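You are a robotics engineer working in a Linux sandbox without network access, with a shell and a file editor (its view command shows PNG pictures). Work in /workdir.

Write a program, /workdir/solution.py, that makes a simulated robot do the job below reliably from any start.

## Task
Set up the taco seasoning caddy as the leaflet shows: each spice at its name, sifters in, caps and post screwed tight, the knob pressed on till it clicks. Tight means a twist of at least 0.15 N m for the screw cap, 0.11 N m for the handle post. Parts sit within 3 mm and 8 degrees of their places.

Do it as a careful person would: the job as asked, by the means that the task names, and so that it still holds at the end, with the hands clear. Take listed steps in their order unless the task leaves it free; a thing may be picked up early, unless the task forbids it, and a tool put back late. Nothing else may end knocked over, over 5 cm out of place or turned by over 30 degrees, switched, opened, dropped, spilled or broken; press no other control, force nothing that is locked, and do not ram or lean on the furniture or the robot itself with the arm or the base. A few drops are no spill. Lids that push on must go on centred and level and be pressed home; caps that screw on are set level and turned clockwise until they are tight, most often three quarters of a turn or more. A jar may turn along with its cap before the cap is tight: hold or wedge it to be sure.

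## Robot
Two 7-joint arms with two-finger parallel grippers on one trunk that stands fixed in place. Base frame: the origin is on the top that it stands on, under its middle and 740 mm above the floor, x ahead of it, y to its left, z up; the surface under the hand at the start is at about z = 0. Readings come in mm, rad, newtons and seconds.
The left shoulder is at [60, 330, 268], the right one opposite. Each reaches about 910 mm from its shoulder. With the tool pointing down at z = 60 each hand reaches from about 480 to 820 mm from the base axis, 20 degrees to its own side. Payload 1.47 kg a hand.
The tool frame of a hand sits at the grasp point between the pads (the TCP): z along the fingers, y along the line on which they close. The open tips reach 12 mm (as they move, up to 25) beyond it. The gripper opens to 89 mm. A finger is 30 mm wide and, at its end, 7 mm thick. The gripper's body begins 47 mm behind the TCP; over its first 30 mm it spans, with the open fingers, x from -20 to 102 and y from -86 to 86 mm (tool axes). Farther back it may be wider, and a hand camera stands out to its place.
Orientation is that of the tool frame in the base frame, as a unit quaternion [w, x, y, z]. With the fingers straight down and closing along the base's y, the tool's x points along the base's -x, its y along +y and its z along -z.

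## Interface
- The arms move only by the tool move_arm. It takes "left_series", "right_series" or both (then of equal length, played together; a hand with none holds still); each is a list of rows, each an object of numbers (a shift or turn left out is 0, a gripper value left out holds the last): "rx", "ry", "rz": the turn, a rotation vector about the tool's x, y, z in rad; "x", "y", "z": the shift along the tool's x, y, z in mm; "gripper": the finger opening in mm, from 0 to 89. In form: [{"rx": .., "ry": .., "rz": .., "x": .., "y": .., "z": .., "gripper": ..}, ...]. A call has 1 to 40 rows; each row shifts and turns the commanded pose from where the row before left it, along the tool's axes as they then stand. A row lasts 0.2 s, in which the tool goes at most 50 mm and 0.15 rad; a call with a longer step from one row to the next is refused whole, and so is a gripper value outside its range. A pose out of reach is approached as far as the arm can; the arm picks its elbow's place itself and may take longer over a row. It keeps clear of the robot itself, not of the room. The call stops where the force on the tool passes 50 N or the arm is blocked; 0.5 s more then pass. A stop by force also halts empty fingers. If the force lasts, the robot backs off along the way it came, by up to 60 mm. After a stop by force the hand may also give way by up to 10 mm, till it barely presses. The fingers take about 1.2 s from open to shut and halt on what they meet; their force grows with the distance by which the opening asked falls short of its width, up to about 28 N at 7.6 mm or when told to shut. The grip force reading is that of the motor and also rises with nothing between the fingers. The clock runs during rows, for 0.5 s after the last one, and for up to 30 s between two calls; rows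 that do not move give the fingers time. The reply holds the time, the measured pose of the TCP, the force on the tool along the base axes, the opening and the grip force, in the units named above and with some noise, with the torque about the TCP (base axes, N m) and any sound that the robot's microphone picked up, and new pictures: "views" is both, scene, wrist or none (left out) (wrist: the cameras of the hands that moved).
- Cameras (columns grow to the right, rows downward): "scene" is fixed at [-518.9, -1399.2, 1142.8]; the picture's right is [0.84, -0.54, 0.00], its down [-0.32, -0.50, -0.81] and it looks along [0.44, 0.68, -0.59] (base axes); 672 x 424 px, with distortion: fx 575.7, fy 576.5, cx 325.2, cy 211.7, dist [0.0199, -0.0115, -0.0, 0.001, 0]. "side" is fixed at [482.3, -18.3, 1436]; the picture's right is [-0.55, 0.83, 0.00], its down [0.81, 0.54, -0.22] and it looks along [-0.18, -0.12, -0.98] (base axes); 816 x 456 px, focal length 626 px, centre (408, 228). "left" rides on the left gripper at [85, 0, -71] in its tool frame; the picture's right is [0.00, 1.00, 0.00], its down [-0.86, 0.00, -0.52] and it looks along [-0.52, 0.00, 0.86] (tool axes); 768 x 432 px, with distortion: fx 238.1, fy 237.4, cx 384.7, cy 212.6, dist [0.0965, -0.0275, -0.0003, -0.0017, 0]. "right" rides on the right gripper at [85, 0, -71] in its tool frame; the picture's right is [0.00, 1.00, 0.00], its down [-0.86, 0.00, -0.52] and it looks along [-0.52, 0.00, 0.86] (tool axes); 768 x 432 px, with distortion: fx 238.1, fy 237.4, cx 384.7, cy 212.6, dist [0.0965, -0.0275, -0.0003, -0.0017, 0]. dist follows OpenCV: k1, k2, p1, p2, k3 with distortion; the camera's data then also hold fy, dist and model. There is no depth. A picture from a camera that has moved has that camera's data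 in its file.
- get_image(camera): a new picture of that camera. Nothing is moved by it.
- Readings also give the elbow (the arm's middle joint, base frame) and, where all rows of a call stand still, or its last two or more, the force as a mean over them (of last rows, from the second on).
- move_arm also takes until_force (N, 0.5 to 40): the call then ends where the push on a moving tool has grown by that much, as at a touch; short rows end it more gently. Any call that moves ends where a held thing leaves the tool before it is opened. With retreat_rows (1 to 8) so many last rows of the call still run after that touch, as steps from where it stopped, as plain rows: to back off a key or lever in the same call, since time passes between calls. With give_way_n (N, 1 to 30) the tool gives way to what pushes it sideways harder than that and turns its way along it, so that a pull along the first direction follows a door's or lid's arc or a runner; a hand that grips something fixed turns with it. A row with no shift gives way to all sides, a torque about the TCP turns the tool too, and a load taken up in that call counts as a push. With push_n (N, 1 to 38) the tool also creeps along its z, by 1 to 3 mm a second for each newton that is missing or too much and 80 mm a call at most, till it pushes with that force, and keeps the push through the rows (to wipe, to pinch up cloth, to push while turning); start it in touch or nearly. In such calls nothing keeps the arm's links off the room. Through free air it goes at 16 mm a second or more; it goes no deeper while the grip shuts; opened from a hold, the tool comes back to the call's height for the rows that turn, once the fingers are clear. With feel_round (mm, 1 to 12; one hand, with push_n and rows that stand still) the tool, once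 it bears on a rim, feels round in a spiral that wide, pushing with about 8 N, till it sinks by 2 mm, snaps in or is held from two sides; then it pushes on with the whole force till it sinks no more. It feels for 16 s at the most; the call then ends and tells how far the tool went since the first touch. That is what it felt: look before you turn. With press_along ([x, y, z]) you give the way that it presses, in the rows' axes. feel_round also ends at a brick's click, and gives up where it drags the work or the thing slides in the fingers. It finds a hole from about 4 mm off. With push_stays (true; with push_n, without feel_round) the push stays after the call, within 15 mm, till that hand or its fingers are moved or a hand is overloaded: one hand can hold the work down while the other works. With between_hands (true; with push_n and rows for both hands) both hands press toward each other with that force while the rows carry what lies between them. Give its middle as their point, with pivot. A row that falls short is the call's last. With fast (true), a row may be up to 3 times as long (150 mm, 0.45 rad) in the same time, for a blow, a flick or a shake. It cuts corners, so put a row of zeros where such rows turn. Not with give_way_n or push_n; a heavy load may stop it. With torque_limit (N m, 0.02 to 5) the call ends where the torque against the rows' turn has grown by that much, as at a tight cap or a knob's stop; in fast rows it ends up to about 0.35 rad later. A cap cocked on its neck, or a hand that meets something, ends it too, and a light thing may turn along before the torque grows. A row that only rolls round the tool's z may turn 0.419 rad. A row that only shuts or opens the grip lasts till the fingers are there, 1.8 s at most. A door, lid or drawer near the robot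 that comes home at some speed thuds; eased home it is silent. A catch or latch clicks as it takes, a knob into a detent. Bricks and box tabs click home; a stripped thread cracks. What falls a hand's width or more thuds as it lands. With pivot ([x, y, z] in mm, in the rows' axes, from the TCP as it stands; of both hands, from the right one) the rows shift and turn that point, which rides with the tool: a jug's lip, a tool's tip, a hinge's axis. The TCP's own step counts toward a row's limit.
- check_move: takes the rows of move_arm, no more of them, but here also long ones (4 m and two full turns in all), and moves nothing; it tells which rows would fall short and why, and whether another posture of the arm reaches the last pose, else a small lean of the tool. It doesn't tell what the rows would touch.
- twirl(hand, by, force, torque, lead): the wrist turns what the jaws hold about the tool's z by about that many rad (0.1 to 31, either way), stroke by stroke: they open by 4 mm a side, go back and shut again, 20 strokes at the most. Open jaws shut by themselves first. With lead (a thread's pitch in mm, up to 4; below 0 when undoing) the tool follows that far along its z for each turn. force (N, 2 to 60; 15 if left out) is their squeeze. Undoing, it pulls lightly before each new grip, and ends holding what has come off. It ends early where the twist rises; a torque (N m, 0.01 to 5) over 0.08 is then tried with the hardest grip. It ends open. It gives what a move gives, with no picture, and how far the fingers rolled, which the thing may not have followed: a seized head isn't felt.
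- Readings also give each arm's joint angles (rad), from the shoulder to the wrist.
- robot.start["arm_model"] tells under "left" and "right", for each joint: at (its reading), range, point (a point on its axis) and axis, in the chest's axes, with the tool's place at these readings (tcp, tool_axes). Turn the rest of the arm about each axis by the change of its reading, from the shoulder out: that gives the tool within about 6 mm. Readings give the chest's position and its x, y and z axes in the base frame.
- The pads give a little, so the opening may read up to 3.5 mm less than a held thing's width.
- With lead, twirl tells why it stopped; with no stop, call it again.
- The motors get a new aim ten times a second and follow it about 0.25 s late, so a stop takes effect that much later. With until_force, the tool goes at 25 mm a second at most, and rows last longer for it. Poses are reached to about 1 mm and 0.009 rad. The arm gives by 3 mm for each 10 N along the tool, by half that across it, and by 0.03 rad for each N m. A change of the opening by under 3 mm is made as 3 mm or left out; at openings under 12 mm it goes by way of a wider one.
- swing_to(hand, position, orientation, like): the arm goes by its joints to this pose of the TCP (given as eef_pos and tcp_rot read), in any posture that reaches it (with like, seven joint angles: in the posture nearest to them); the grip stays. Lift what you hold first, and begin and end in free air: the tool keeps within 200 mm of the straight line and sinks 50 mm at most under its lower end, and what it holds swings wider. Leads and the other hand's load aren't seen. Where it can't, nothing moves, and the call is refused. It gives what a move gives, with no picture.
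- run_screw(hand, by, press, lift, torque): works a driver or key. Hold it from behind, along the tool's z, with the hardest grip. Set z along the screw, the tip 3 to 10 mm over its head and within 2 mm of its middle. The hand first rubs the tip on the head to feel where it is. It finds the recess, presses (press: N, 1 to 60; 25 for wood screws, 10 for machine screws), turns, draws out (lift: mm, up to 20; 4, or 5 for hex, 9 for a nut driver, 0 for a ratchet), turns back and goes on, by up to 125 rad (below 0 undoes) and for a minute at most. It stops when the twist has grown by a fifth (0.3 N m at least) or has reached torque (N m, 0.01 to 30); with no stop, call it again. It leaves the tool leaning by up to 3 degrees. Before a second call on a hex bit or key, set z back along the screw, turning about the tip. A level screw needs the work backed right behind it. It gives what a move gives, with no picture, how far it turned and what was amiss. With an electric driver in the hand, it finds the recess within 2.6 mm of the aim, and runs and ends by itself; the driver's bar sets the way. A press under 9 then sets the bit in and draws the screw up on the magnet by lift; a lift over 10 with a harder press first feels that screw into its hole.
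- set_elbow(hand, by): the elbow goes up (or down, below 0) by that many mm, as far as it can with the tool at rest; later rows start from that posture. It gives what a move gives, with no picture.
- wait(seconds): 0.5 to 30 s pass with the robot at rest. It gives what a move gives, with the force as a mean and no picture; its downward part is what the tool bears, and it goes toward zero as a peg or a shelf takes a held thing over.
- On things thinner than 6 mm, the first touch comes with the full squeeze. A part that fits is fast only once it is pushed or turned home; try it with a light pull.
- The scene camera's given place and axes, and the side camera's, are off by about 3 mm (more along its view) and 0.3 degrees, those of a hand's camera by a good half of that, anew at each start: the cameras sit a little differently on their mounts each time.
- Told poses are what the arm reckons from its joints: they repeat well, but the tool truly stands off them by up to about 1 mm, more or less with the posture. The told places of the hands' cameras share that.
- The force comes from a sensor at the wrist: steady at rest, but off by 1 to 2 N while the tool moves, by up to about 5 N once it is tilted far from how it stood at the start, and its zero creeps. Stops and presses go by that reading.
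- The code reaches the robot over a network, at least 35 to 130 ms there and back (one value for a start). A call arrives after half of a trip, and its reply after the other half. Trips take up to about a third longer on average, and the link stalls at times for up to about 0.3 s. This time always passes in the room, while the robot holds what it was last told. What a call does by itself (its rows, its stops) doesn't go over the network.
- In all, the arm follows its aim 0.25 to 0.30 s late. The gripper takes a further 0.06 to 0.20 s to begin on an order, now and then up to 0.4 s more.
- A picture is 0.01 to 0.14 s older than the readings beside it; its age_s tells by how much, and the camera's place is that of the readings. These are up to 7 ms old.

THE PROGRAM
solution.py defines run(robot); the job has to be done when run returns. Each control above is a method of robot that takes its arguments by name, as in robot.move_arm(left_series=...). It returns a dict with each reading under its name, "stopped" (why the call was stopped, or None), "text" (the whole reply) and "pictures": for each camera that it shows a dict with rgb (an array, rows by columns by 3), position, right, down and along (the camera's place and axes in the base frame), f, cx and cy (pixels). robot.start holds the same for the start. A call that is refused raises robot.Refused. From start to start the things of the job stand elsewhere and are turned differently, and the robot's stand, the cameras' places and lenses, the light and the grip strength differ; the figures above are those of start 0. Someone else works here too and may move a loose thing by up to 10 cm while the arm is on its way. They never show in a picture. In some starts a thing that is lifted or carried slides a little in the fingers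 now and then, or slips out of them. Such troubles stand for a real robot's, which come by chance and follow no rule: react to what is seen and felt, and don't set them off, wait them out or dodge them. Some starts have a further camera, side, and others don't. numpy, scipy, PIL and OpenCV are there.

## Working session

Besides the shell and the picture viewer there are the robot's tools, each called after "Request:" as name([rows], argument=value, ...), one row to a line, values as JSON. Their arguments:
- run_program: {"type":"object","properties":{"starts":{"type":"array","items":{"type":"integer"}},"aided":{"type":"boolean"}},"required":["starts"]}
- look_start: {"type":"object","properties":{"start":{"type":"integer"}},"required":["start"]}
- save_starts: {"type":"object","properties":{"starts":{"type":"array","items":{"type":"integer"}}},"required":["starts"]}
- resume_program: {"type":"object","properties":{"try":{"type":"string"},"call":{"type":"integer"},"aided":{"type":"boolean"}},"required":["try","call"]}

Start 0 reads:
t: 0.0
left_eef_pos: [389.3, -42.7, 282.8]
left_tcp_rot: [0.0, -0.001, 1.0, 0.0]
left_wrist_force: [0.0, 0.0, 0.0]
left_torque: [0.0, 0.0, 0.0]
left_gripper_width: 88.9
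left_gripper_force: 0.1
left_joint angles: [0.756, 0.066, 0.096, 1.805, -0.007, 1.271, -2.288]
left_elbow: [108.0, 277.0, 556.9]
right_eef_pos: [360.5, -487.4, 352.9]
right_tcp_rot: [-0.001, -0.001, 1.0, 0.0]
right_wrist_force: [0.0, 0.0, 0.0]
right_torque: [0.0, 0.0, 0.0]
right_gripper_width: 88.9
right_gripper_force: 0.0
right_joint angles: [-0.99, -0.51, 0.375, 2.122, 0.18, 1.503, 2.47]
right_elbow: [21.1, -235.0, 548.0]
chest position: [-0.0, -0.1, 267.9]
chest axes: [[1.0, 0.0004, 0.0], [-0.0004, 1.0, 0.0], [0.0, 0.0, 1.0]]
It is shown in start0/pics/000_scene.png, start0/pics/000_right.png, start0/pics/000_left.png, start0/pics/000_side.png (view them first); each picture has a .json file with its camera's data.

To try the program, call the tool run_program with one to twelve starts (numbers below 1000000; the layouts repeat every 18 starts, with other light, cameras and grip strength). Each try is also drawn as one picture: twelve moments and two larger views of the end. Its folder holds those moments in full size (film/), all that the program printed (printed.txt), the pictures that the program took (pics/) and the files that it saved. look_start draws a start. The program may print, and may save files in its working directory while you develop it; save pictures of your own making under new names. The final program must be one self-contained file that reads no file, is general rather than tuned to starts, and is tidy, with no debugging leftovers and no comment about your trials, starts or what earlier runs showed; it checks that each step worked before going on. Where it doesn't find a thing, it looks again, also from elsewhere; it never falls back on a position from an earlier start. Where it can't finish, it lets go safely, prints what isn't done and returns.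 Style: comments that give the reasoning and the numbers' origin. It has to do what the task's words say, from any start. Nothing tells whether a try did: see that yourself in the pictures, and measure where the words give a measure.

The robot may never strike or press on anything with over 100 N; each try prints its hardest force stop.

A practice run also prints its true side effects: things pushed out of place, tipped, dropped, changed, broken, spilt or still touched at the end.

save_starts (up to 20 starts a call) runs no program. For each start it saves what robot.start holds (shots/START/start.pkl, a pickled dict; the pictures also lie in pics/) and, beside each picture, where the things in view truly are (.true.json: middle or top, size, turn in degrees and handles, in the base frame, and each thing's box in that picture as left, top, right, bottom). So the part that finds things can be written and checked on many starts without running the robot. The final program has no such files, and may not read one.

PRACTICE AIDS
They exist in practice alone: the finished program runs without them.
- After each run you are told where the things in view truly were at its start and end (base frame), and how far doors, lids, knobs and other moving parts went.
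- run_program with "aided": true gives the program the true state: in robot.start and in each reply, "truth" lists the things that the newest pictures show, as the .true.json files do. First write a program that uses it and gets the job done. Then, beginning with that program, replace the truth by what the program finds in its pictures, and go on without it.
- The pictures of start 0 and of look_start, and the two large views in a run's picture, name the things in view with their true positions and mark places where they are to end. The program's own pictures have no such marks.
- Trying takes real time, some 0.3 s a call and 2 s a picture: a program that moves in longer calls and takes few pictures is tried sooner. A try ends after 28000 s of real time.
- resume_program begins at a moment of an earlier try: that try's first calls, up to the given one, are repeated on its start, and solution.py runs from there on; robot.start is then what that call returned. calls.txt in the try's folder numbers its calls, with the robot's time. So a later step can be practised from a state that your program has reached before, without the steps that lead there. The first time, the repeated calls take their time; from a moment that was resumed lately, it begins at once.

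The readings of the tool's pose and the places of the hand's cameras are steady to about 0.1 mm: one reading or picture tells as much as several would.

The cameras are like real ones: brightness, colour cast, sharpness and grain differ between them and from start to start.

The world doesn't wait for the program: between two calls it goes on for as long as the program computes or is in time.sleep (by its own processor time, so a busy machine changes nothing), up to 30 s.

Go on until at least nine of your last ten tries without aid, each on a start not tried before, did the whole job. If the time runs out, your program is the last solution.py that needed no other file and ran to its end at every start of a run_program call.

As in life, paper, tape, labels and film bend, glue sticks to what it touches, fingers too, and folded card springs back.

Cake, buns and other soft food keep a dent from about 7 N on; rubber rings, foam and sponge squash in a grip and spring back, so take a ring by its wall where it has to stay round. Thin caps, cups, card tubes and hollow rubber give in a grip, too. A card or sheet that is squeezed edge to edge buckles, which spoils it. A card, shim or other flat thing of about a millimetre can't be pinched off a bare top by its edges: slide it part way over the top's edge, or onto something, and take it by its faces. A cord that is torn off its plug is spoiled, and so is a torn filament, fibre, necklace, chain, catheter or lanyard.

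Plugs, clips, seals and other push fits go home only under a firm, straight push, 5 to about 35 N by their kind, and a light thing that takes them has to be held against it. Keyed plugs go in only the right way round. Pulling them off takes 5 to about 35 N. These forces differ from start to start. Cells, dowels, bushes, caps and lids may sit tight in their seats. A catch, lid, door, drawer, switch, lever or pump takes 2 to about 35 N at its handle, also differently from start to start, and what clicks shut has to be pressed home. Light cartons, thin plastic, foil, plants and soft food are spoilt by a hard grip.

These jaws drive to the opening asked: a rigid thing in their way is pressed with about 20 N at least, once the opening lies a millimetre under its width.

```bash
cd /workdir; ls -laR . | head -60; for f in start0/pics/*.json; do echo $f; cat $f; echo; done; nproc; free -g; python3 -c "import cv2, scipy, numpy; print(cv2.__version__, scipy.__version__, numpy.__version__)"
```

```text
.:
total 16
drwxr-xr-x  4 agent agent 4096 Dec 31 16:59 .
drwxr-xr-x 22 root  root  4096 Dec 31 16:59 ..
drwxr-xr-x  2 agent agent 4096 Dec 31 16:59 pics
drwxr-xr-x  3 agent agent 4096 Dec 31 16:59 start0

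./pics:
total 8
drwxr-xr-x 2 agent agent 4096 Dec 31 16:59 .
drwxr-xr-x 4 agent agent 4096 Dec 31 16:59 ..

./start0:
total 12
drwxr-xr-x 3 agent agent 4096 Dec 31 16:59 .
drwxr-xr-x 4 agent agent 4096 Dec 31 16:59 ..
drwxr-xr-x 2 agent agent 4096 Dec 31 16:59 pics

./start0/pics:
total 1920
drwxr-xr-x 2 agent agent   4096 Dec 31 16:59 .
drwxr-xr-x 3 agent agent   4096 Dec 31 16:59 ..
-rw-r--r-- 1 agent agent    274 Jan  1  1970 000_left.json
-rw-r--r-- 1 agent agent 419800 Jan  1  1970 000_left.png
-rw-r--r-- 1 agent agent    275 Jan  1  1970 000_right.json
-rw-r--r-- 1 agent agent 514599 Jan  1  1970 000_right.png
-rw-r--r-- 1 agent agent    272 Jan  1  1970 000_scene.json
-rw-r--r-- 1 agent agent 432734 Jan  1  1970 000_scene.png
-rw-r--r-- 1 agent agent    196 Jan  1  1970 000_side.json
-rw-r--r-- 1 agent agent 566295 Jan  1  1970 000_side.png
start0/pics/000_left.json
{"position": [304.9, -43.4, 353.0], "right": [-0.0002, 1.0, -0.0005], "down": [0.8573, 0.0003, 0.5149], "along": [0.5149, -0.0003, -0.8573], "f": 238.1, "cx": 384.7, "cy": 212.6, "fy": 237.4, "dist": [0.0965, -0.0275, -0.0003, -0.0017, 0], "model": "radial", "age_s": 0.031}
start0/pics/000_right.json
{"position": [275.1, -487.6, 423.9], "right": [-0.0002, 1.0, -0.0008], "down": [0.8583, 0.0006, 0.5132], "along": [0.5132, -0.0006, -0.8583], "f": 238.1, "cx": 384.7, "cy": 212.6, "fy": 237.4, "dist": [0.0965, -0.0275, -0.0003, -0.0017, 0], "model": "radial", "age_s": 0.025}
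start0/pics/000_scene.json
{"position": [-518.9, -1399.2, 1142.8], "right": [0.8404, -0.542, 0.0], "down": [-0.3215, -0.4986, -0.805], "along": [0.4363, 0.6765, -0.5932], "f": 575.7, "cx": 325.2, "cy": 211.7, "fy": 576.5, "dist": [0.0199, -0.0115, -0.0, 0.001, 0], "model": "radial", "age_s": 0.072}
start0/pics/000_side.json
{"position": [482.3, -18.3, 1436.0], "right": [-0.5511, 0.8344, 0.0], "down": [0.8148, 0.5382, -0.2155], "along": [-0.1798, -0.1188, -0.9765], "f": 626.4, "cx": 408.0, "cy": 228.0, "age_s": 0.051}
2
               total        used        free      shared  buff/cache   available
Mem:               3           0           3           0           0           3
Swap:              0           0           0
4.12.0 1.16.1 2.3.5
```

View /workdir/start0/pics/000_scene.png

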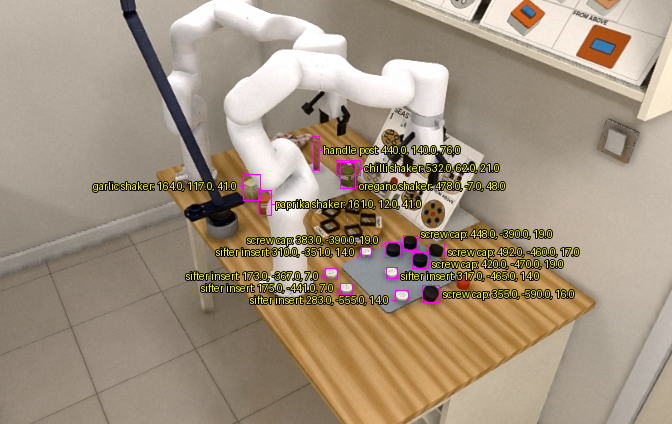

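View /workdir/start0/pics/000_right.png

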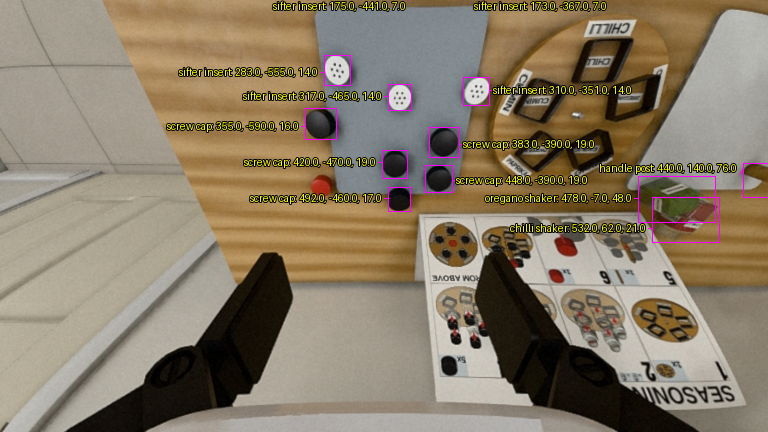

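View /workdir/start0/pics/000_left.png

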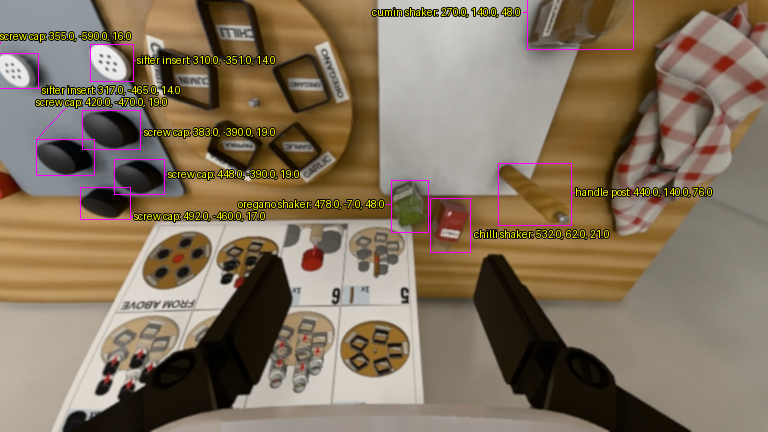

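View /workdir/start0/pics/000_side.png

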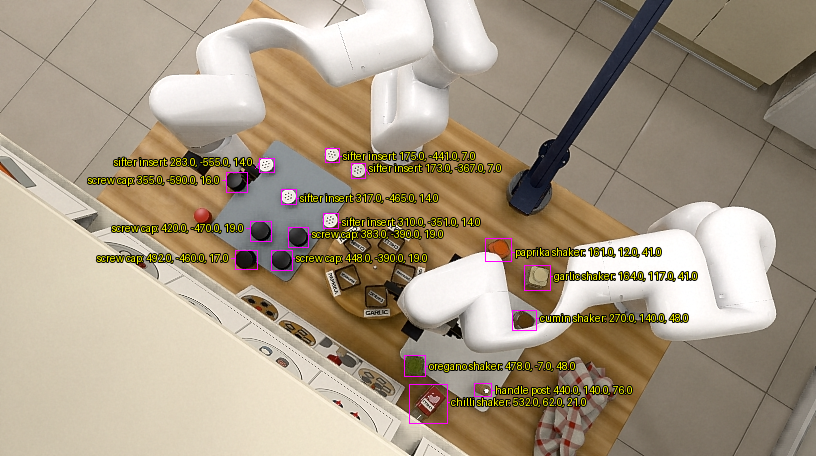

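Request:
save_starts(starts=[0,1,2,3,4,5,6,7,8,9,10,11,12,13,14,15,16,17])

```text
shots/0: start.pkl, pics/000_scene.true.json, pics/000_right.true.json, pics/000_left.true.json, pics/000_side.true.json
shots/1: start.pkl, pics/000_scene.true.json, pics/000_right.true.json, pics/000_left.true.json, pics/000_side.true.json
shots/2: start.pkl, pics/000_scene.true.json, pics/000_right.true.json, pics/000_left.true.json, pics/000_side.true.json
shots/3: start.pkl, pics/000_scene.true.json, pics/000_right.true.json, pics/000_left.true.json, pics/000_side.true.json
shots/4: start.pkl, pics/000_scene.true.json, pics/000_right.true.json, pics/000_left.true.json, pics/000_side.true.json
shots/5: start.pkl, pics/000_scene.true.json, pics/000_right.true.json, pics/000_left.true.json, pics/000_side.true.json
shots/6: start.pkl, pics/000_scene.true.json, pics/000_right.true.json, pics/000_left.true.json, pics/000_side.true.json
shots/7: start.pkl, pics/000_scene.true.json, pics/000_right.true.json, pics/000_left.true.json, pics/000_side.true.json
shots/8: start.pkl, pics/000_scene.true.json, pics/000_right.true.json, pics/000_left.true.json, pics/000_side.true.json
shots/9: start.pkl, pics/000_scene.true.json, pics/000_right.true.json, pics/000_left.true.json, pics/000_side.true.json
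shots/10: start.pkl, pics/000_scene.true.json, pics/000_right.true.json, pics/000_left.true.json, pics/000_side.true.json
shots/11: start.pkl, pics/000_scene.true.json, pics/000_right.true.json, pics/000_left.true.json, pics/000_side.true.json
shots/12: start.pkl, pics/000_scene.true.json, pics/000_right.true.json, pics/000_left.true.json, pics/000_side.true.json
shots/13: start.pkl, pics/000_scene.true.json, pics/000_right.true.json, pics/000_left.true.json, pics/000_side.true.json
shots/14: start.pkl, pics/000_scene.true.json, pics/000_right.true.json, pics/000_left.true.json, pics/000_side.true.json
shots/15: start.pkl, pics/000_scene.true.json, pics/000_right.true.json, pics/000_left.true.json, pics/000_side.true.json
shots/16: start.pkl, pics/000_scene.true.json, pics/000_right.true.json, pics/000_left.true.json, pics/000_side.true.json
shots/17: start.pkl, pics/000_scene.true.json, pics/000_right.true.json, pics/000_left.true.json, pics/000_side.true.json
```

```bash
cd /workdir; ls -la shots/0 shots/0/pics; cat shots/0/pics/000_side.true.json; echo; python3 -c "
import pickle
s=pickle.load(open('shots/0/start.pkl','rb'))
for k,v in s.items():
    if k=='pictures':
        for c,p in v.items():
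            print(c,{kk:(vv.shape if kk=='rgb' else vv) for kk,vv in p.items()})
    else: print(k,repr(v))
"
```

```text
shots/0:
total 3888
drwxr-xr-x  3 agent agent    4096 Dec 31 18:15 .
drwxr-xr-x 20 agent agent    4096 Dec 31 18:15 ..
drwxr-xr-x  2 agent agent    4096 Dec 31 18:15 pics
-rw-r--r--  1 agent agent 3967105 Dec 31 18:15 start.pkl

shots/0/pics:
total 1940
drwxr-xr-x 2 agent agent   4096 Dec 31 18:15 .
drwxr-xr-x 3 agent agent   4096 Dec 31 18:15 ..
-rw-r--r-- 1 agent agent    274 Jan  1  1970 000_left.json
-rw-r--r-- 1 agent agent 419528 Jan  1  1970 000_left.png
-rw-r--r-- 1 agent agent   2546 Jan  1  1970 000_left.true.json
-rw-r--r-- 1 agent agent    275 Jan  1  1970 000_right.json
-rw-r--r-- 1 agent agent 519114 Jan  1  1970 000_right.png
-rw-r--r-- 1 agent agent   2612 Jan  1  1970 000_right.true.json
-rw-r--r-- 1 agent agent    272 Jan  1  1970 000_scene.json
-rw-r--r-- 1 agent agent 434726 Jan  1  1970 000_scene.png
-rw-r--r-- 1 agent agent   2674 Jan  1  1970 000_scene.true.json
-rw-r--r-- 1 agent agent    196 Jan  1  1970 000_side.json
-rw-r--r-- 1 agent agent 564384 Jan  1  1970 000_side.png
-rw-r--r-- 1 agent agent   2703 Jan  1  1970 000_side.true.json
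{"time_s": 0.0, "things": [{"name": "chilli shaker", "centre": [532.0, 62.0, 21.0], "size": [42.0, 42.0, 82.0], "yaw": 170.0, "tilt": 90, "foot_top_z": [0.0, 42.0], "box": [409, 384, 447, 423]}, {"name": "cumin shaker", "centre": [270.0, 140.0, 48.0], "size": [42.0, 42.0, 82.0], "yaw": -93.0, "tilt": 0, "foot_top_z": [7.0, 89.0], "box": [512, 310, 536, 330]}, {"name": "paprika shaker", "centre": [161.0, 12.0, 41.0], "size": [42.0, 42.0, 82.0], "yaw": -120.0, "tilt": 0, "foot_top_z": [0.0, 82.0], "box": [485, 238, 511, 261]}, {"name": "garlic shaker", "centre": [164.0, 117.0, 41.0], "size": [42.0, 42.0, 82.0], "yaw": 19.0, "tilt": 0, "foot_top_z": [0.0, 82.0], "box": [524, 265, 550, 290]}, {"name": "oregano shaker", "centre": [478.0, -7.0, 48.0], "size": [42.0, 42.0, 82.0], "yaw": -153.0, "tilt": 0, "foot_top_z": [7.0, 89.0], "box": [404, 355, 425, 376]}, {"name": "sifter insert", "centre": [173.0, -367.0, 7.0], "size": [34.0, 34.0, 13.0], "yaw": 26.0, "tilt": 0, "foot_top_z": [0.0, 13.0], "box": [351, 163, 365, 178]}, {"name": "sifter insert", "centre": [175.0, -441.0, 7.0], "size": [34.0, 34.0, 13.0], "yaw": 113.0, "tilt": 0, "foot_top_z": [0.0, 13.0], "box": [325, 148, 339, 162]}, {"name": "sifter insert", "centre": [283.0, -555.0, 14.0], "size": [34.0, 34.0, 13.0], "yaw": 20.0, "tilt": 0, "foot_top_z": [7.0, 20.0], "box": [259, 158, 274, 172]}, {"name": "sifter insert", "centre": [310.0, -351.0, 14.0], "size": [34.0, 34.0, 13.0], "yaw": 84.0, "tilt": 0, "foot_top_z": [7.0, 20.0], "box": [323, 213, 338, 228]}, {"name": "sifter insert", "centre": [317.0, -465.0, 14.0], "size": [34.0, 34.0, 13.0], "yaw": -90.0, "tilt": 0, "foot_top_z": [7.0, 20.0], "box": [281, 189, 296, 204]}, {"name": "screw cap", "centre": [383.0, -390.0, 19.0], "size": [43.0, 43.0, 23.0], "yaw": -90.0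, "tilt": 0, "foot_top_z": [7.0, 30.0], "box": [288, 227, 308, 247]}, {"name": "screw cap", "centre": [420.0, -470.0, 19.0], "size": [43.0, 43.0, 23.0], "yaw": 120.0, "tilt": 0, "foot_top_z": [7.0, 30.0], "box": [250, 221, 271, 241]}, {"name": "screw cap", "centre": [355.0, -590.0, 16.0], "size": [43.0, 43.0, 23.0], "yaw": 57.0, "tilt": 14, "foot_top_z": [-2.0, 35.0], "box": [226, 172, 247, 192]}, {"name": "screw cap", "centre": [448.0, -390.0, 19.0], "size": [43.0, 43.0, 23.0], "yaw": -90.0, "tilt": 0, "foot_top_z": [7.0, 30.0], "box": [271, 250, 292, 270]}, {"name": "screw cap", "centre": [492.0, -460.0, 17.0], "size": [43.0, 43.0, 23.0], "yaw": -176.0, "tilt": 16, "foot_top_z": [0.0, 34.0], "box": [235, 250, 257, 269]}, {"name": "handle post", "centre": [440.0, 140.0, 76.0], "size": [22.0, 22.0, 137.0], "yaw": -90.0, "tilt": 0, "foot_top_z": [7.0, 144.0], "box": [474, 383, 491, 396]}]}
stopped None
text 't: 0.0\nleft_eef_pos: [389.3, -42.7, 282.8]\nleft_tcp_rot: [0.0, -0.001, 1.0, 0.0]\nleft_wrist_force: [0.0, 0.0, 0.0]\nleft_torque: [0.0, 0.0, 0.0]\nleft_gripper_width: 88.9\nleft_gripper_force: 0.1\nleft_joint angles: [0.756, 0.066, 0.096, 1.805, -0.007, 1.271, -2.288]\nleft_elbow: [108.0, 277.0, 556.9]\nright_eef_pos: [360.5, -487.4, 352.9]\nright_tcp_rot: [-0.001, -0.001, 1.0, 0.0]\nright_wrist_force: [0.0, 0.0, 0.0]\nright_torque: [0.0, 0.0, 0.0]\nright_gripper_width: 88.9\nright_gripper_force: 0.0\nright_joint angles: [-0.99, -0.51, 0.375, 2.122, 0.18, 1.503, 2.47]\nright_elbow: [21.1, -235.0, 548.0]\nchest position: [-0.0, -0.1, 267.9]\nchest axes: [[1.0, 0.0004, 0.0], [-0.0004, 1.0, 0.0], [0.0, 0.0, 1.0]]'
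t 0.0
left_eef_pos [389.3, -42.7, 282.8]
left_tcp_rot [0.0, -0.001, 1.0, 0.0]
left_wrist_force [0.0, 0.0, 0.0]
left_torque [0.0, 0.0, 0.0]
left_gripper_width 88.9
left_gripper_force 0.1
left_joint angles [0.756, 0.066, 0.096, 1.805, -0.007, 1.271, -2.288]
left_elbow [108.0, 277.0, 556.9]
right_eef_pos [360.5, -487.4, 352.9]
right_tcp_rot [-0.001, -0.001, 1.0, 0.0]
right_wrist_force [0.0, 0.0, 0.0]
right_torque [0.0, 0.0, 0.0]
right_gripper_width 88.9
right_gripper_force 0.0
right_joint angles [-0.99, -0.51, 0.375, 2.122, 0.18, 1.503, 2.47]
right_elbow [21.1, -235.0, 548.0]
chest position [-0.0, -0.1, 267.9]
chest axes [[1.0, 0.0004, 0.0], [-0.0004, 1.0, 0.0], [0.0, 0.0, 1.0]]
scene {'position': array([ -518.9, -1399.2,  1142.8]), 'right': array([ 0.8404, -0.542 ,  0.    ]), 'down': array([-0.3215, -0.4986, -0.805 ]), 'along': array([ 0.4363,  0.6765, -0.5932]), 'f': 575.7, 'cx': 325.2, 'cy': 211.7, 'fy': 576.5, 'dist': array([ 0.0199, -0.0115, -0.    ,  0.001 ,  0.    ]), 'model': 'radial', 'age_s': 0.072, 'rgb': (424, 672, 3)}
right {'position': array([ 275.1, -487.6,  423.9]), 'right': array([-2.e-04,  1.e+00, -8.e-04]), 'down': array([8.583e-01, 6.000e-04, 5.132e-01]), 'along': array([ 5.132e-01, -6.000e-04, -8.583e-01]), 'f': 238.1, 'cx': 384.7, 'cy': 212.6, 'fy': 237.4, 'dist': array([ 0.0965, -0.0275, -0.0003, -0.0017,  0.    ]), 'model': 'radial', 'age_s': 0.025, 'rgb': (432, 768, 3)}
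left {'position': array([304.9, -43.4, 353. ]), 'right': array([-2.e-04,  1.e+00, -5.e-04]), 'down': array([8.573e-01, 3.000e-04, 5.149e-01]), 'along': array([ 5.149e-01, -3.000e-04, -8.573e-01]), 'f': 238.1, 'cx': 384.7, 'cy': 212.6, 'fy': 237.4, 'dist': array([ 0.0965, -0.0275, -0.0003, -0.0017,  0.    ]), 'model': 'radial', 'age_s': 0.031, 'rgb': (432, 768, 3)}
side {'position': array([ 482.3,  -18.3, 1436. ]), 'right': array([-0.5511,  0.8344,  0.    ]), 'down': array([ 0.8148,  0.5382, -0.2155]), 'along': array([-0.1798, -0.1188, -0.9765]), 'f': 626.4, 'cx': 408.0, 'cy': 228.0, 'age_s': 0.051, 'rgb': (456, 816, 3)}
arm_model {'left': {'at': [0.7552, 0.06597, 0.09564, 1.80519, -0.00663, 1.27112, -2.28813], 'range': [[-3.05433, 3.05433], [-2.02458, 2.05949], [-3.05433, 3.05433], [-0.05236, 3.15905], [-3.05433, 3.05433], [-1.65806, 3.10669], [-3.05433, 3.05433]], 'point': [[60.0, 330.0, 0.0], [60.0, 330.0, 0.0], [74.1, 316.7, 292.4], [108.6, 277.4, 288.9], [339.4, 14.1, 261.7], [339.4, 14.1, 261.7], [389.3, -43.1, 164.7]], 'axis': [[0.0, 0.0, -1.0], [0.6854, 0.7281, 0.0], [-0.048, 0.0452, -0.9978], [0.7517, 0.6594, -0.0063], [-0.6286, 0.7194, 0.2956], [0.753, 0.658, 0.0], [0.0003, -0.0003, 1.0]], 'slides': [False, False, False, False, False, False, False], 'tcp': [389.3, -43.1, 14.9], 'tool_axes': [[-1.0, -0.0008, 0.0003], [-0.0008, 1.0, 0.0003], [-0.0003, 0.0003, -1.0]]}, 'right': {'at': [-0.9889, -0.51051, 0.37507, 2.12197, 0.1789, 1.50255, 2.47016], 'range': [[-3.05433, 3.05433], [-2.02458, 2.05949], [-3.05433, 3.05433], [-0.05236, 3.15905], [-3.05433, 3.05433], [-1.65806, 3.10669], [-3.05433, 3.05433]], 'point': [[60.0, -330.0, 0.0], [60.0, -330.0, 0.0], [-18.7, -210.4, 255.7], [20.8, -235.5, 279.6], [301.3, -440.2, 331.8], [301.3, -440.2, 331.8], [360.6, -487.5, 234.7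]], 'axis': [[0.0, 0.0, 1.0], [0.8354, 0.5497, 0.0], [-0.2685, 0.4081, 0.8725], [0.6017, 0.7785, -0.1789], [0.7815, -0.62, -0.0696], [0.6214, 0.7835, -0.0014], [-0.002, -0.0002, -1.0]], 'slides': [False, False, False, False, False, False, False], 'tcp': [360.3, -487.5, 84.9], 'tool_axes': [[-1.0, -0.0009, 0.002], [-0.0009, 1.0, -0.0002], [-0.002, -0.0002, -1.0]]}}
```

```bash
cd /workdir; cat > summ.py <<'E'
import json,glob,pickle,sys
for s in range(18):
    th={}
    for f in glob.glob(f'shots/{s}/pics/*.true.json'):
        for t in json.load(open(f))['things']:
            th[(t['name'],tuple(t.get('centre',t.get('top',[0]))))]=t
    st=pickle.load(open(f'shots/{s}/start.pkl','rb'))
    print('=== start',s, list(st['pictures'].keys()), 'L',st['left_eef_pos'],'R',st['right_eef_pos'])
    for k in sorted(th):
        t=dict(th[k]); t.pop('box')
        n=t.pop('name'); c=t.pop('centre',None); sz=t.pop('size',None)
        print('  ',n,c,sz,t.pop('yaw'),t.pop('tilt',None),t.pop('foot_top_z',None),t if t else '')
E
python3 summ.py | head -330
```

```text
=== start 0 ['scene', 'right', 'left', 'side'] L [389.3, -42.7, 282.8] R [360.5, -487.4, 352.9]
   chilli shaker [532.0, 62.0, 21.0] [42.0, 42.0, 82.0] 170.0 90 [0.0, 42.0] 
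   cumin shaker [270.0, 140.0, 48.0] [42.0, 42.0, 82.0] -93.0 0 [7.0, 89.0] Traceback (most recent call last):
  File "/workdir/summ.py", line 10, in <module>
    t=dict(th[k]); t.pop('box')
                   ~~~~~^^^^^^^
KeyError: 'box'
```

```bash
cd /workdir; sed -i "s/t.pop('box')/t.pop('box',None)/" summ.py; python3 summ.py > summ.txt; wc summ.txt; python3 - <<'E'
import json,glob,pickle,sys
for s in range(18):
    th={}
    for f in glob.glob(f'shots/{s}/pics/*.true.json'):
        for t in json.load(open(f))['things']:
            th[(t['name'],tuple(t.get('centre',t.get('top',[0]))))]=t
    st=pickle.load(open(f'shots/{s}/start.pkl','rb'))
    print('=== start',s, list(st['pictures'].keys()), 'L',st['left_eef_pos'],'R',st['right_eef_pos'])
    out=[]
    for k in sorted(th):
        t=th[k]
        c=t.get('centre')
        out.append(f"{t['name'][:6]}({c[0]:.0f},{c[1]:.0f},{c[2]:.0f})" + (f"T{t['tilt']}" if t.get('tilt') else ''))
    print(' '.join(out))
E
cat shots/0/pics/000_left.true.json
```

```text
  306  3726 23987 summ.txt
=== start 0 ['scene', 'right', 'left', 'side'] L [389.3, -42.7, 282.8] R [360.5, -487.4, 352.9]
chilli(532,62,21)T90 cumin (270,140,48) garlic(164,117,41) handle(440,140,76) oregan(478,-7,48) paprik(161,12,41) screw (355,-590,16)T14 screw (383,-390,19) screw (420,-470,19) screw (448,-390,19) screw (492,-460,17)T16 sifter(173,-367,7) sifter(175,-441,7) sifter(283,-555,14) sifter(310,-351,14) sifter(317,-465,14)
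=== start 1 ['scene', 'right', 'left', 'side'] L [354.6, 166.3, 333.7] R [665.1, -330.2, 216.1]
chilli(385,330,48) cumin (170,336,41) garlic(193,184,44)T9 handle(440,340,76) oregan(454,268,48) paprik(307,157,48) screw (383,-340,19) screw (383,-265,19) screw (383,-190,19) screw (448,-265,19) screw (481,-179,19) sifter(173,-168,7) sifter(228,-186,14) sifter(287,-325,14) sifter(294,-258,14) sifter(317,-190,14)
=== start 2 ['scene', 'right', 'left', 'side'] L [433.7, 161.4, 294.8] R [411.6, -211.6, 276.9]
chilli(459,175,48) cumin (320,340,48) garlic(169,162,41) handle(440,340,76) oregan(471,249,48) paprik(223,239,48) screw (337,-419,12) screw (383,-265,19) screw (383,-190,19) screw (448,-265,19) screw (492,-196,17)T16 sifter(173,-144,7) sifter(223,-227,14) sifter(224,-164,14) sifter(290,-319,14) sifter(301,-156,14)
=== start 3 ['scene', 'right', 'left', 'side'] L [379.1, 96.6, 300.6] R [549.6, -329.9, 300.8]
chilli(459,248,48) cumin (182,318,21)T90 garlic(296,252,48) handle(448,347,76) oregan(383,253,48) paprik(171,189,41) screw (372,-419,12) screw (383,-265,19) screw (383,-190,19) screw (457,-327,19) screw (476,-172,19) sifter(182,-149,7) sifter(245,-348,14) sifter(252,-265,14) sifter(262,-162,14) sifter(309,-303,14)
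=== start 4 ['scene', 'right', 'left', 'side'] L [399.4, 355.0, 272.1] R [385.9, -64.1, 311.4]
chilli(411,298,48) cumin (172,440,41) garlic(169,264,41) handle(440,440,76) oregan(349,410,48) paprik(263,260,48) screw (372,-293,16)T12 screw (383,-165,19) screw (383,-90,19) screw (471,-178,19) screw (472,-77,19) sifter(175,-142,7) sifter(180,-55,7) sifter(250,-136,14) sifter(316,-229,14) sifter(323,-76,14)
=== start 5 ['scene', 'right', 'left', 'side'] L [377.2, 106.0, 333.6] R [370.4, -277.5, 311.8]
chilli(385,253,48) cumin (270,240,48) garlic(170,192,41) handle(440,240,76) oregan(468,151,48) paprik(195,114,44)T10 screw (383,-365,19) screw (383,-290,19) screw (416,-489,17)T14 screw (448,-365,19) screw (448,-290,19) sifter(179,-239,7) sifter(217,-344,14) sifter(248,-421,14) sifter(252,-290,14) sifter(317,-290,14)
=== start 6 ['scene', 'right', 'left', 'side'] L [424.0, 183.6, 264.1] R [444.0, -130.1, 282.8]
chilli(364,345,48) cumin (178,339,41) garlic(166,219,41) handle(458,345,76) oregan(450,272,48) paprik(282,235,48) screw (383,-265,19) screw (383,-190,19) screw (407,-398,15)T11 screw (448,-190,19) screw (474,-297,19) sifter(174,-228,7) sifter(175,-147,7) sifter(242,-289,14) sifter(299,-203,14) sifter(300,-353,14)
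=== start 7 ['scene', 'right', 'left', 'side'] L [379.2, 265.0, 353.0] R [450.9, -104.2, 284.1]
chilli(324,392,48) cumin (139,411,41) garlic(152,237,45)T14 handle(390,390,76) oregan(418,309,48) paprik(233,353,48) screw (313,-366,12) screw (333,-215,19) screw (333,-140,19) screw (398,-215,19) screw (398,-140,19) sifter(126,-154,7) sifter(191,-121,14) sifter(202,-290,14) sifter(263,-244,14) sifter(267,-140,14)
=== start 8 ['scene', 'right', 'left', 'side'] L [462.6, -10.1, 340.7] R [250.1, -682.3, 246.3]
chilli(531,188,21)T90 cumin (325,248,48) garlic(171,193,41) handle(440,240,76) oregan(452,108,48) paprik(302,127,48) screw (311,-517,12) screw (383,-290,19) screw (396,-369,19) screw (448,-290,19) screw (464,-358,19) sifter(182,-344,7) sifter(246,-390,14) sifter(252,-440,14) sifter(263,-272,14) sifter(306,-435,14)
=== start 9 ['scene', 'right', 'left', 'side'] L [419.7, 194.3, 318.0] R [368.6, -132.3, 317.5]
chilli(436,244,48) cumin (320,347,48) garlic(250,182,48) handle(436,351,76) oregan(357,242,48) paprik(235,281,48) screw (325,-360,19) screw (383,-265,19) screw (383,-190,19) screw (467,-295,19) screw (475,-180,19) sifter(218,-245,14) sifter(248,-309,14) sifter(251,-168,14) sifter(317,-265,14) sifter(317,-190,14)
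=== start 10 ['scene', 'right', 'left', 'side'] L [430.7, 374.3, 256.4] R [384.4, -73.2, 345.8]
chilli(439,295,48) cumin (175,426,41) garlic(206,308,45)T14 handle(441,456,76) oregan(407,378,48) paprik(282,370,48) screw (373,-293,16)T12 screw (383,-165,19) screw (383,-90,19) screw (448,-90,19) screw (461,-159,19) sifter(240,-55,14) sifter(245,-234,14) sifter(248,-132,14) sifter(303,-221,14) sifter(317,-165,14)
=== start 11 ['scene', 'right', 'left', 'side'] L [461.8, 30.2, 336.9] R [485.7, -437.4, 329.8]
chilli(404,256,48) cumin (245,242,48) garlic(263,98,48) handle(462,238,76) oregan(478,145,48) paprik(177,60,41) screw (319,-473,19) screw (383,-365,19) screw (383,-290,19) screw (448,-290,19) screw (457,-417,19) sifter(174,-273,7) sifter(175,-355,7) sifter(243,-348,14) sifter(252,-440,14) sifter(279,-293,14)
=== start 12 ['scene', 'right', 'left', 'side'] L [443.1, 133.1, 249.1] R [381.9, -260.7, 321.0]
chilli(494,205,46)T14 cumin (189,279,41) garlic(315,216,48) handle(440,290,76) oregan(465,122,48) paprik(190,167,41) screw (370,-417,19) screw (383,-315,19) screw (383,-240,19) screw (448,-240,19) screw (469,-320,19) sifter(174,-248,7) sifter(256,-391,14) sifter(270,-312,14) sifter(313,-247,14) sifter(317,-315,14)
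=== start 13 ['scene', 'right', 'left', 'side'] L [460.4, 50.0, 347.2] R [396.9, -370.2, 325.9]
chilli(456,119,48) cumin (181,247,41) garlic(330,216,48) handle(465,245,76) oregan(466,181,48) paprik(175,92,41) screw (356,-486,17)T17 screw (383,-365,19) screw (383,-290,19) screw (448,-290,19) screw (480,-374,19) sifter(174,-272,7) sifter(176,-334,7) sifter(252,-365,14) sifter(289,-310,14) sifter(315,-413,14)
=== start 14 ['scene', 'right', 'left', 'side'] L [380.4, 96.5, 338.5] R [422.0, -304.4, 284.2]
chilli(414,183,48) cumin (229,295,48) garlic(249,118,48) handle(390,290,76) oregan(306,307,48) paprik(178,119,48) screw (273,-414,19) screw (333,-240,19) screw (338,-326,19) screw (398,-315,19) screw (434,-229,19) sifter(160,-252,12)T28 sifter(202,-390,14) sifter(202,-315,14) sifter(249,-207,14) sifter(258,-339,14)
=== start 15 ['scene', 'right', 'left', 'side'] L [350.0, 496.3, 325.4] R [489.7, 29.3, 303.8]
chilli(416,487,48) cumin (270,540,48) garlic(164,488,41) handle(440,543,76) oregan(457,392,48) paprik(328,475,48) screw (352,-162,19) screw (383,-65,19) screw (383,10,19) screw (448,-65,19) screw (463,12,19) sifter(172,-36,7) sifter(252,38,14) sifter(284,-128,14) sifter(313,46,14) sifter(317,-65,14)
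=== start 16 ['scene', 'right', 'left', 'side'] L [369.2, 131.3, 322.5] R [424.8, -184.7, 309.3]
chilli(393,328,48) cumin (313,326,48) garlic(286,254,48) handle(468,330,76) oregan(462,173,48) paprik(171,187,41) screw (383,-340,19) screw (383,-265,19) screw (383,-190,19) screw (479,-191,19) screw (492,-272,17)T16 sifter(174,-221,7) sifter(246,-288,14) sifter(279,-218,14) sifter(313,-318,14) sifter(317,-265,14)
=== start 17 ['scene', 'right', 'left', 'side'] L [370.0, 128.0, 320.0] R [435.5, -156.8, 252.2]
chilli(367,251,48) cumin (200,336,45)T13 garlic(177,148,41) handle(440,340,76) oregan(468,272,48) paprik(270,265,48) screw (383,-265,19) screw (383,-190,19) screw (397,-365,19) screw (448,-265,19) screw (481,-198,19) sifter(177,-172,7) sifter(249,-191,14) sifter(262,-287,14) sifter(317,-190,14) sifter(319,-346,14)
{"time_s": 0.0, "things": [{"name": "chilli shaker", "centre": [532.0, 62.0, 21.0], "size": [42.0, 42.0, 82.0], "yaw": 170.0, "tilt": 90, "foot_top_z": [0.0, 42.0], "box": [430, 198, 470, 252]}, {"name": "cumin shaker", "centre": [270.0, 140.0, 48.0], "size": [42.0, 42.0, 82.0], "yaw": -93.0, "tilt": 0, "foot_top_z": [7.0, 89.0], "box": [527, -19, 633, 49]}, {"name": "paprika shaker", "centre": [161.0, 12.0, 41.0], "size": [42.0, 42.0, 82.0], "yaw": -120.0, "tilt": 0, "foot_top_z": [0.0, 82.0]}, {"name": "garlic shaker", "centre": [164.0, 117.0, 41.0], "size": [42.0, 42.0, 82.0], "yaw": 19.0, "tilt": 0, "foot_top_z": [0.0, 82.0]}, {"name": "oregano shaker", "centre": [478.0, -7.0, 48.0], "size": [42.0, 42.0, 82.0], "yaw": -153.0, "tilt": 0, "foot_top_z": [7.0, 89.0], "box": [391, 180, 428, 232]}, {"name": "sifter insert", "centre": [173.0, -367.0, 7.0], "size": [34.0, 34.0, 13.0], "yaw": 26.0, "tilt": 0, "foot_top_z": [0.0, 13.0]}, {"name": "sifter insert", "centre":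 [175.0, -441.0, 7.0], "size": [34.0, 34.0, 13.0], "yaw": 113.0, "tilt": 0, "foot_top_z": [0.0, 13.0]}, {"name": "sifter insert", "centre": [283.0, -555.0, 14.0], "size": [34.0, 34.0, 13.0], "yaw": 20.0, "tilt": 0, "foot_top_z": [7.0, 20.0]}, {"name": "sifter insert", "centre": [310.0, -351.0, 14.0], "size": [34.0, 34.0, 13.0], "yaw": 84.0, "tilt": 0, "foot_top_z": [7.0, 20.0], "box": [90, 44, 133, 81]}, {"name": "sifter insert", "centre": [317.0, -465.0, 14.0], "size": [34.0, 34.0, 13.0], "yaw": -90.0, "tilt": 0, "foot_top_z": [7.0, 20.0], "box": [-4, 53, 38, 88]}, {"name": "screw cap", "centre": [383.0, -390.0, 19.0], "size": [43.0, 43.0, 23.0], "yaw": -90.0, "tilt": 0, "foot_top_z": [7.0, 30.0], "box": [82, 110, 140, 149]}, {"name": "screw cap", "centre": [420.0, -470.0, 19.0], "size": [43.0, 43.0, 23.0], "yaw": 120.0, "tilt": 0, "foot_top_z": [7.0, 30.0], "box": [36, 139, 94, 175]}, {"name": "screw cap", "centre": [355.0, -590.0, 16.0], "size": [43.0, 43.0, 23.0], "yaw": 57.0, "tilt": 14, "foot_top_z": [-2.0, 35.0], "box": [-35, 100, -23, 126]}, {"name": "screw cap", "centre": [448.0, -390.0, 19.0], "size": [43.0, 43.0, 23.0], "yaw": -90.0, "tilt": 0, "foot_top_z": [7.0, 30.0], "box": [114, 159, 164, 194]}, {"name": "screw cap", "centre": [492.0, -460.0, 17.0], "size": [43.0, 43.0, 23.0], "yaw": -176.0, "tilt": 16, "foot_top_z": [0.0, 34.0], "box": [80, 187, 130, 219]}, {"name": "handle post", "centre": [440.0, 140.0, 76.0], "size": [22.0, 22.0, 137.0], "yaw": -90.0, "tilt": 0, "foot_top_z": [7.0, 144.0], "box": [498, 163, 571, 225]}]}
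```

```bash
cd /workdir; mkdir -p tmp; cat > mont.py <<'E'
import sys,cv2,numpy as np
def mont(files,cols,out,scale=1.0):
    ims=[cv2.imread(f) if isinstance(f,str) else f for f in files]
    h=max(i.shape[0] for i in ims); w=max(i.shape[1] for i in ims)
    rows=(len(ims)+cols-1)//cols
    M=np.zeros((rows*h,cols*w,3),np.uint8)
    for k,i in enumerate(ims):
        M[k//cols*h:k//cols*h+i.shape[0],k%cols*w:k%cols*w+i.shape[1]]=i
    if scale!=1: M=cv2.resize(M,None,fx=scale,fy=scale,interpolation=cv2.INTER_AREA if scale<1 else cv2.INTER_CUBIC)
    cv2.imwrite(out,M)
if __name__=='__main__':
    mont(sys.argv[4:],int(sys.argv[2]),sys.argv[1],float(sys.argv[3]))
E
python3 mont.py tmp/m1.png 2 1 shots/{0,1,2,3,4,5}/pics/000_side.png
python3 - <<'E'
import cv2
im=cv2.imread('shots/0/pics/000_right.png')
c=im[200:420,400:760][::-1,::-1]
cv2.imwrite('tmp/leaf.png',cv2.resize(c,None,fx=4,fy=4,interpolation=cv2.INTER_CUBIC))
E
```

```text
(no output)
```

View /workdir/tmp/m1.png

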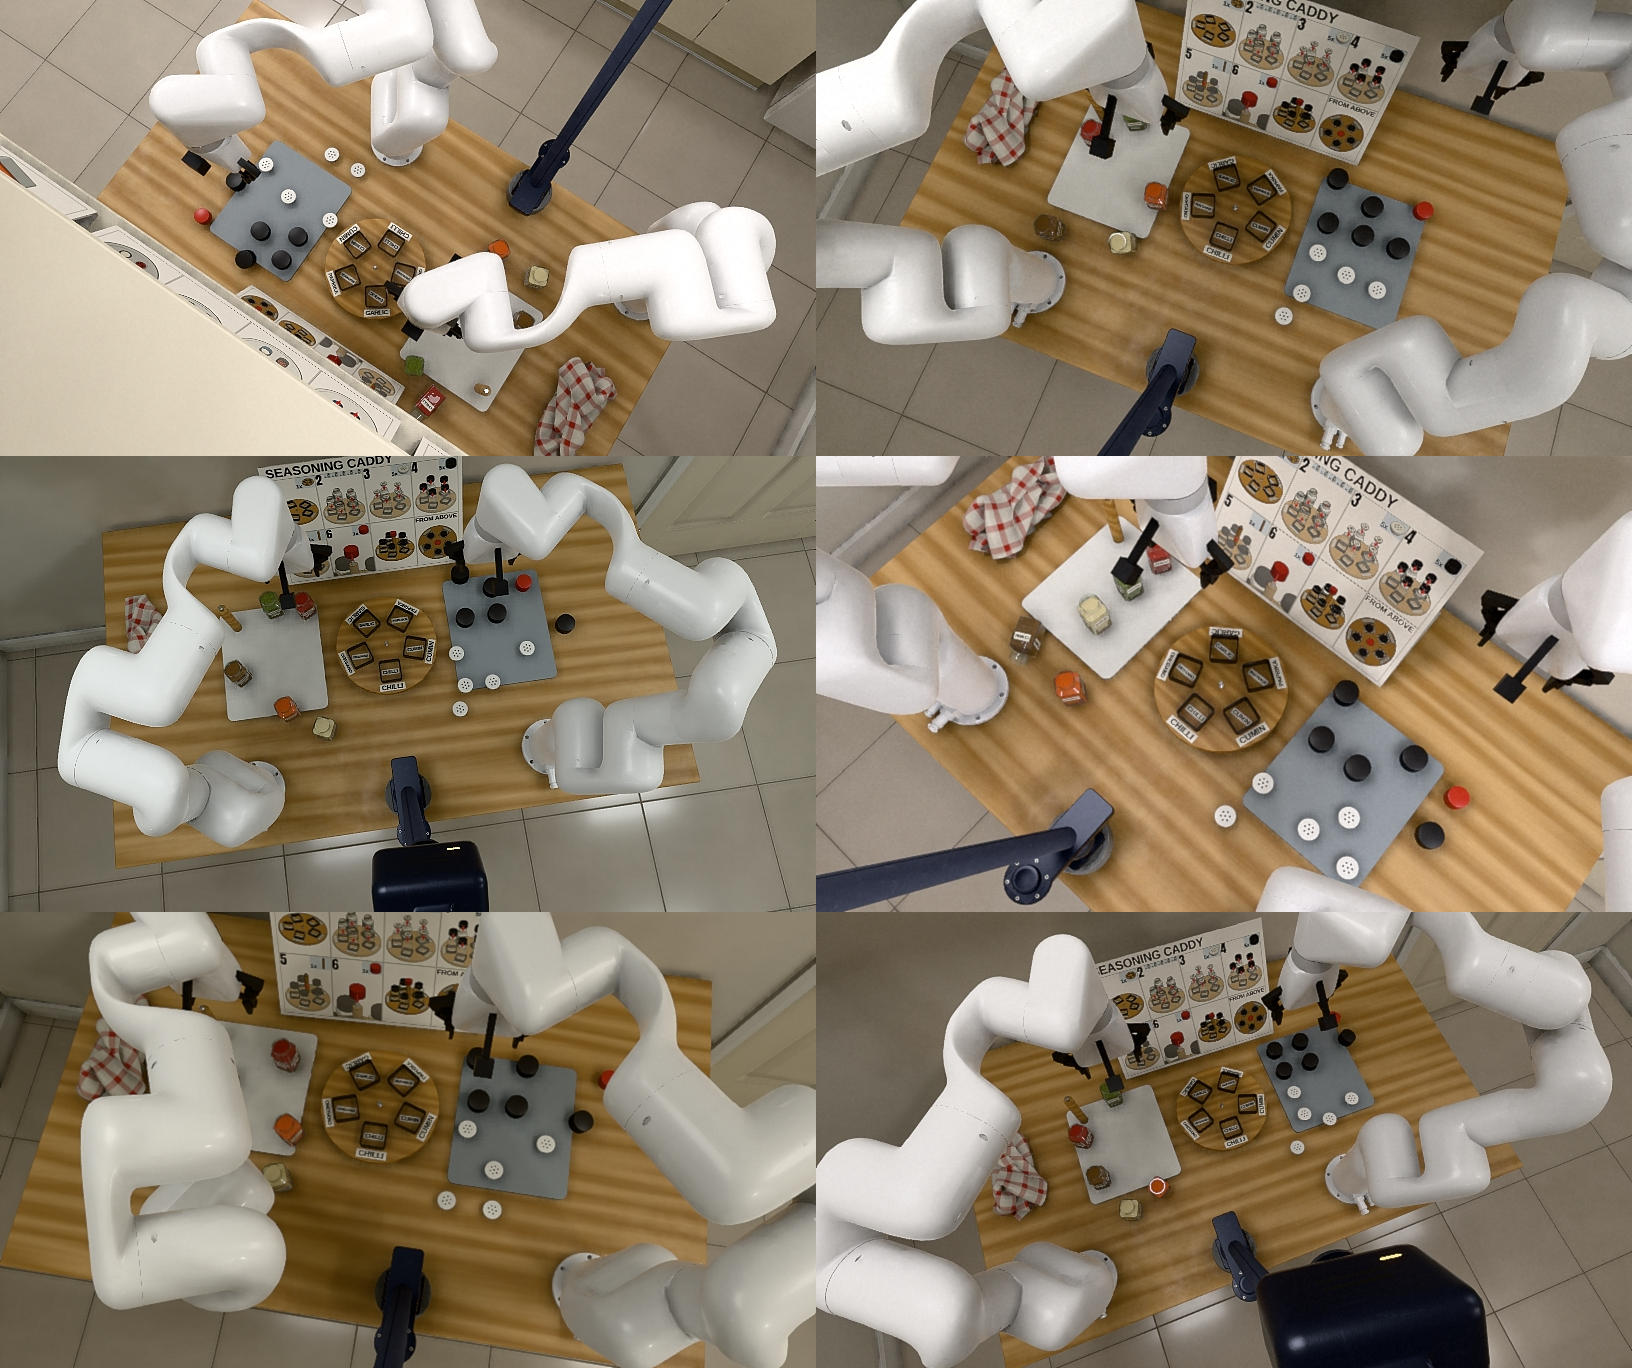

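View /workdir/tmp/leaf.png

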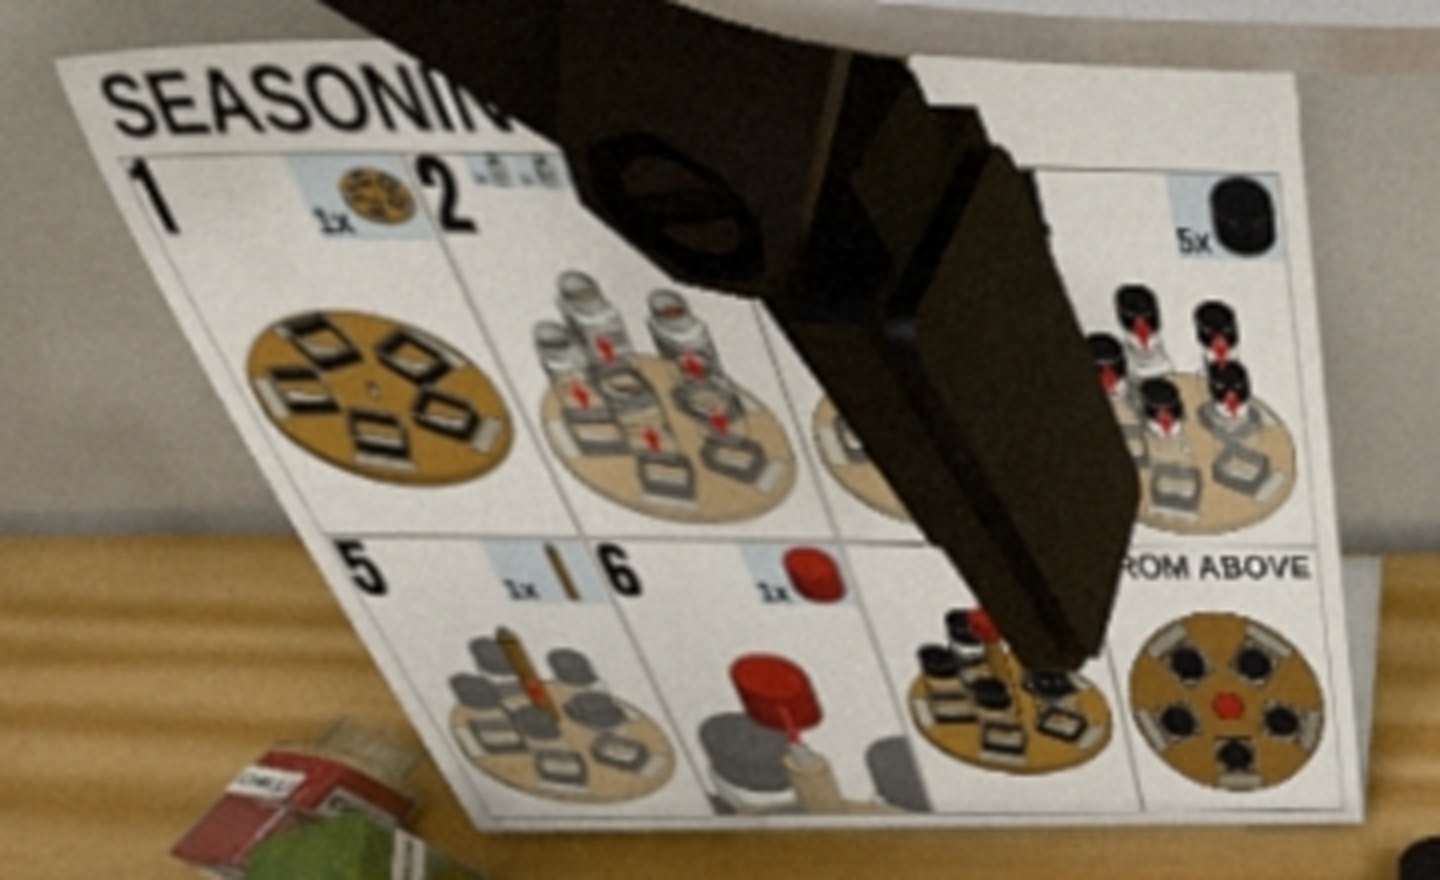

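```bash
cd /workdir; python3 mont.py tmp/m1.png 2 1 shots/{6,7,8,9,10,11}/pics/000_side.png; python3 mont.py tmp/m2.png 2 1 shots/{12,13,14,15,16,17}/pics/000_side.png
```

```text
(no output)
```

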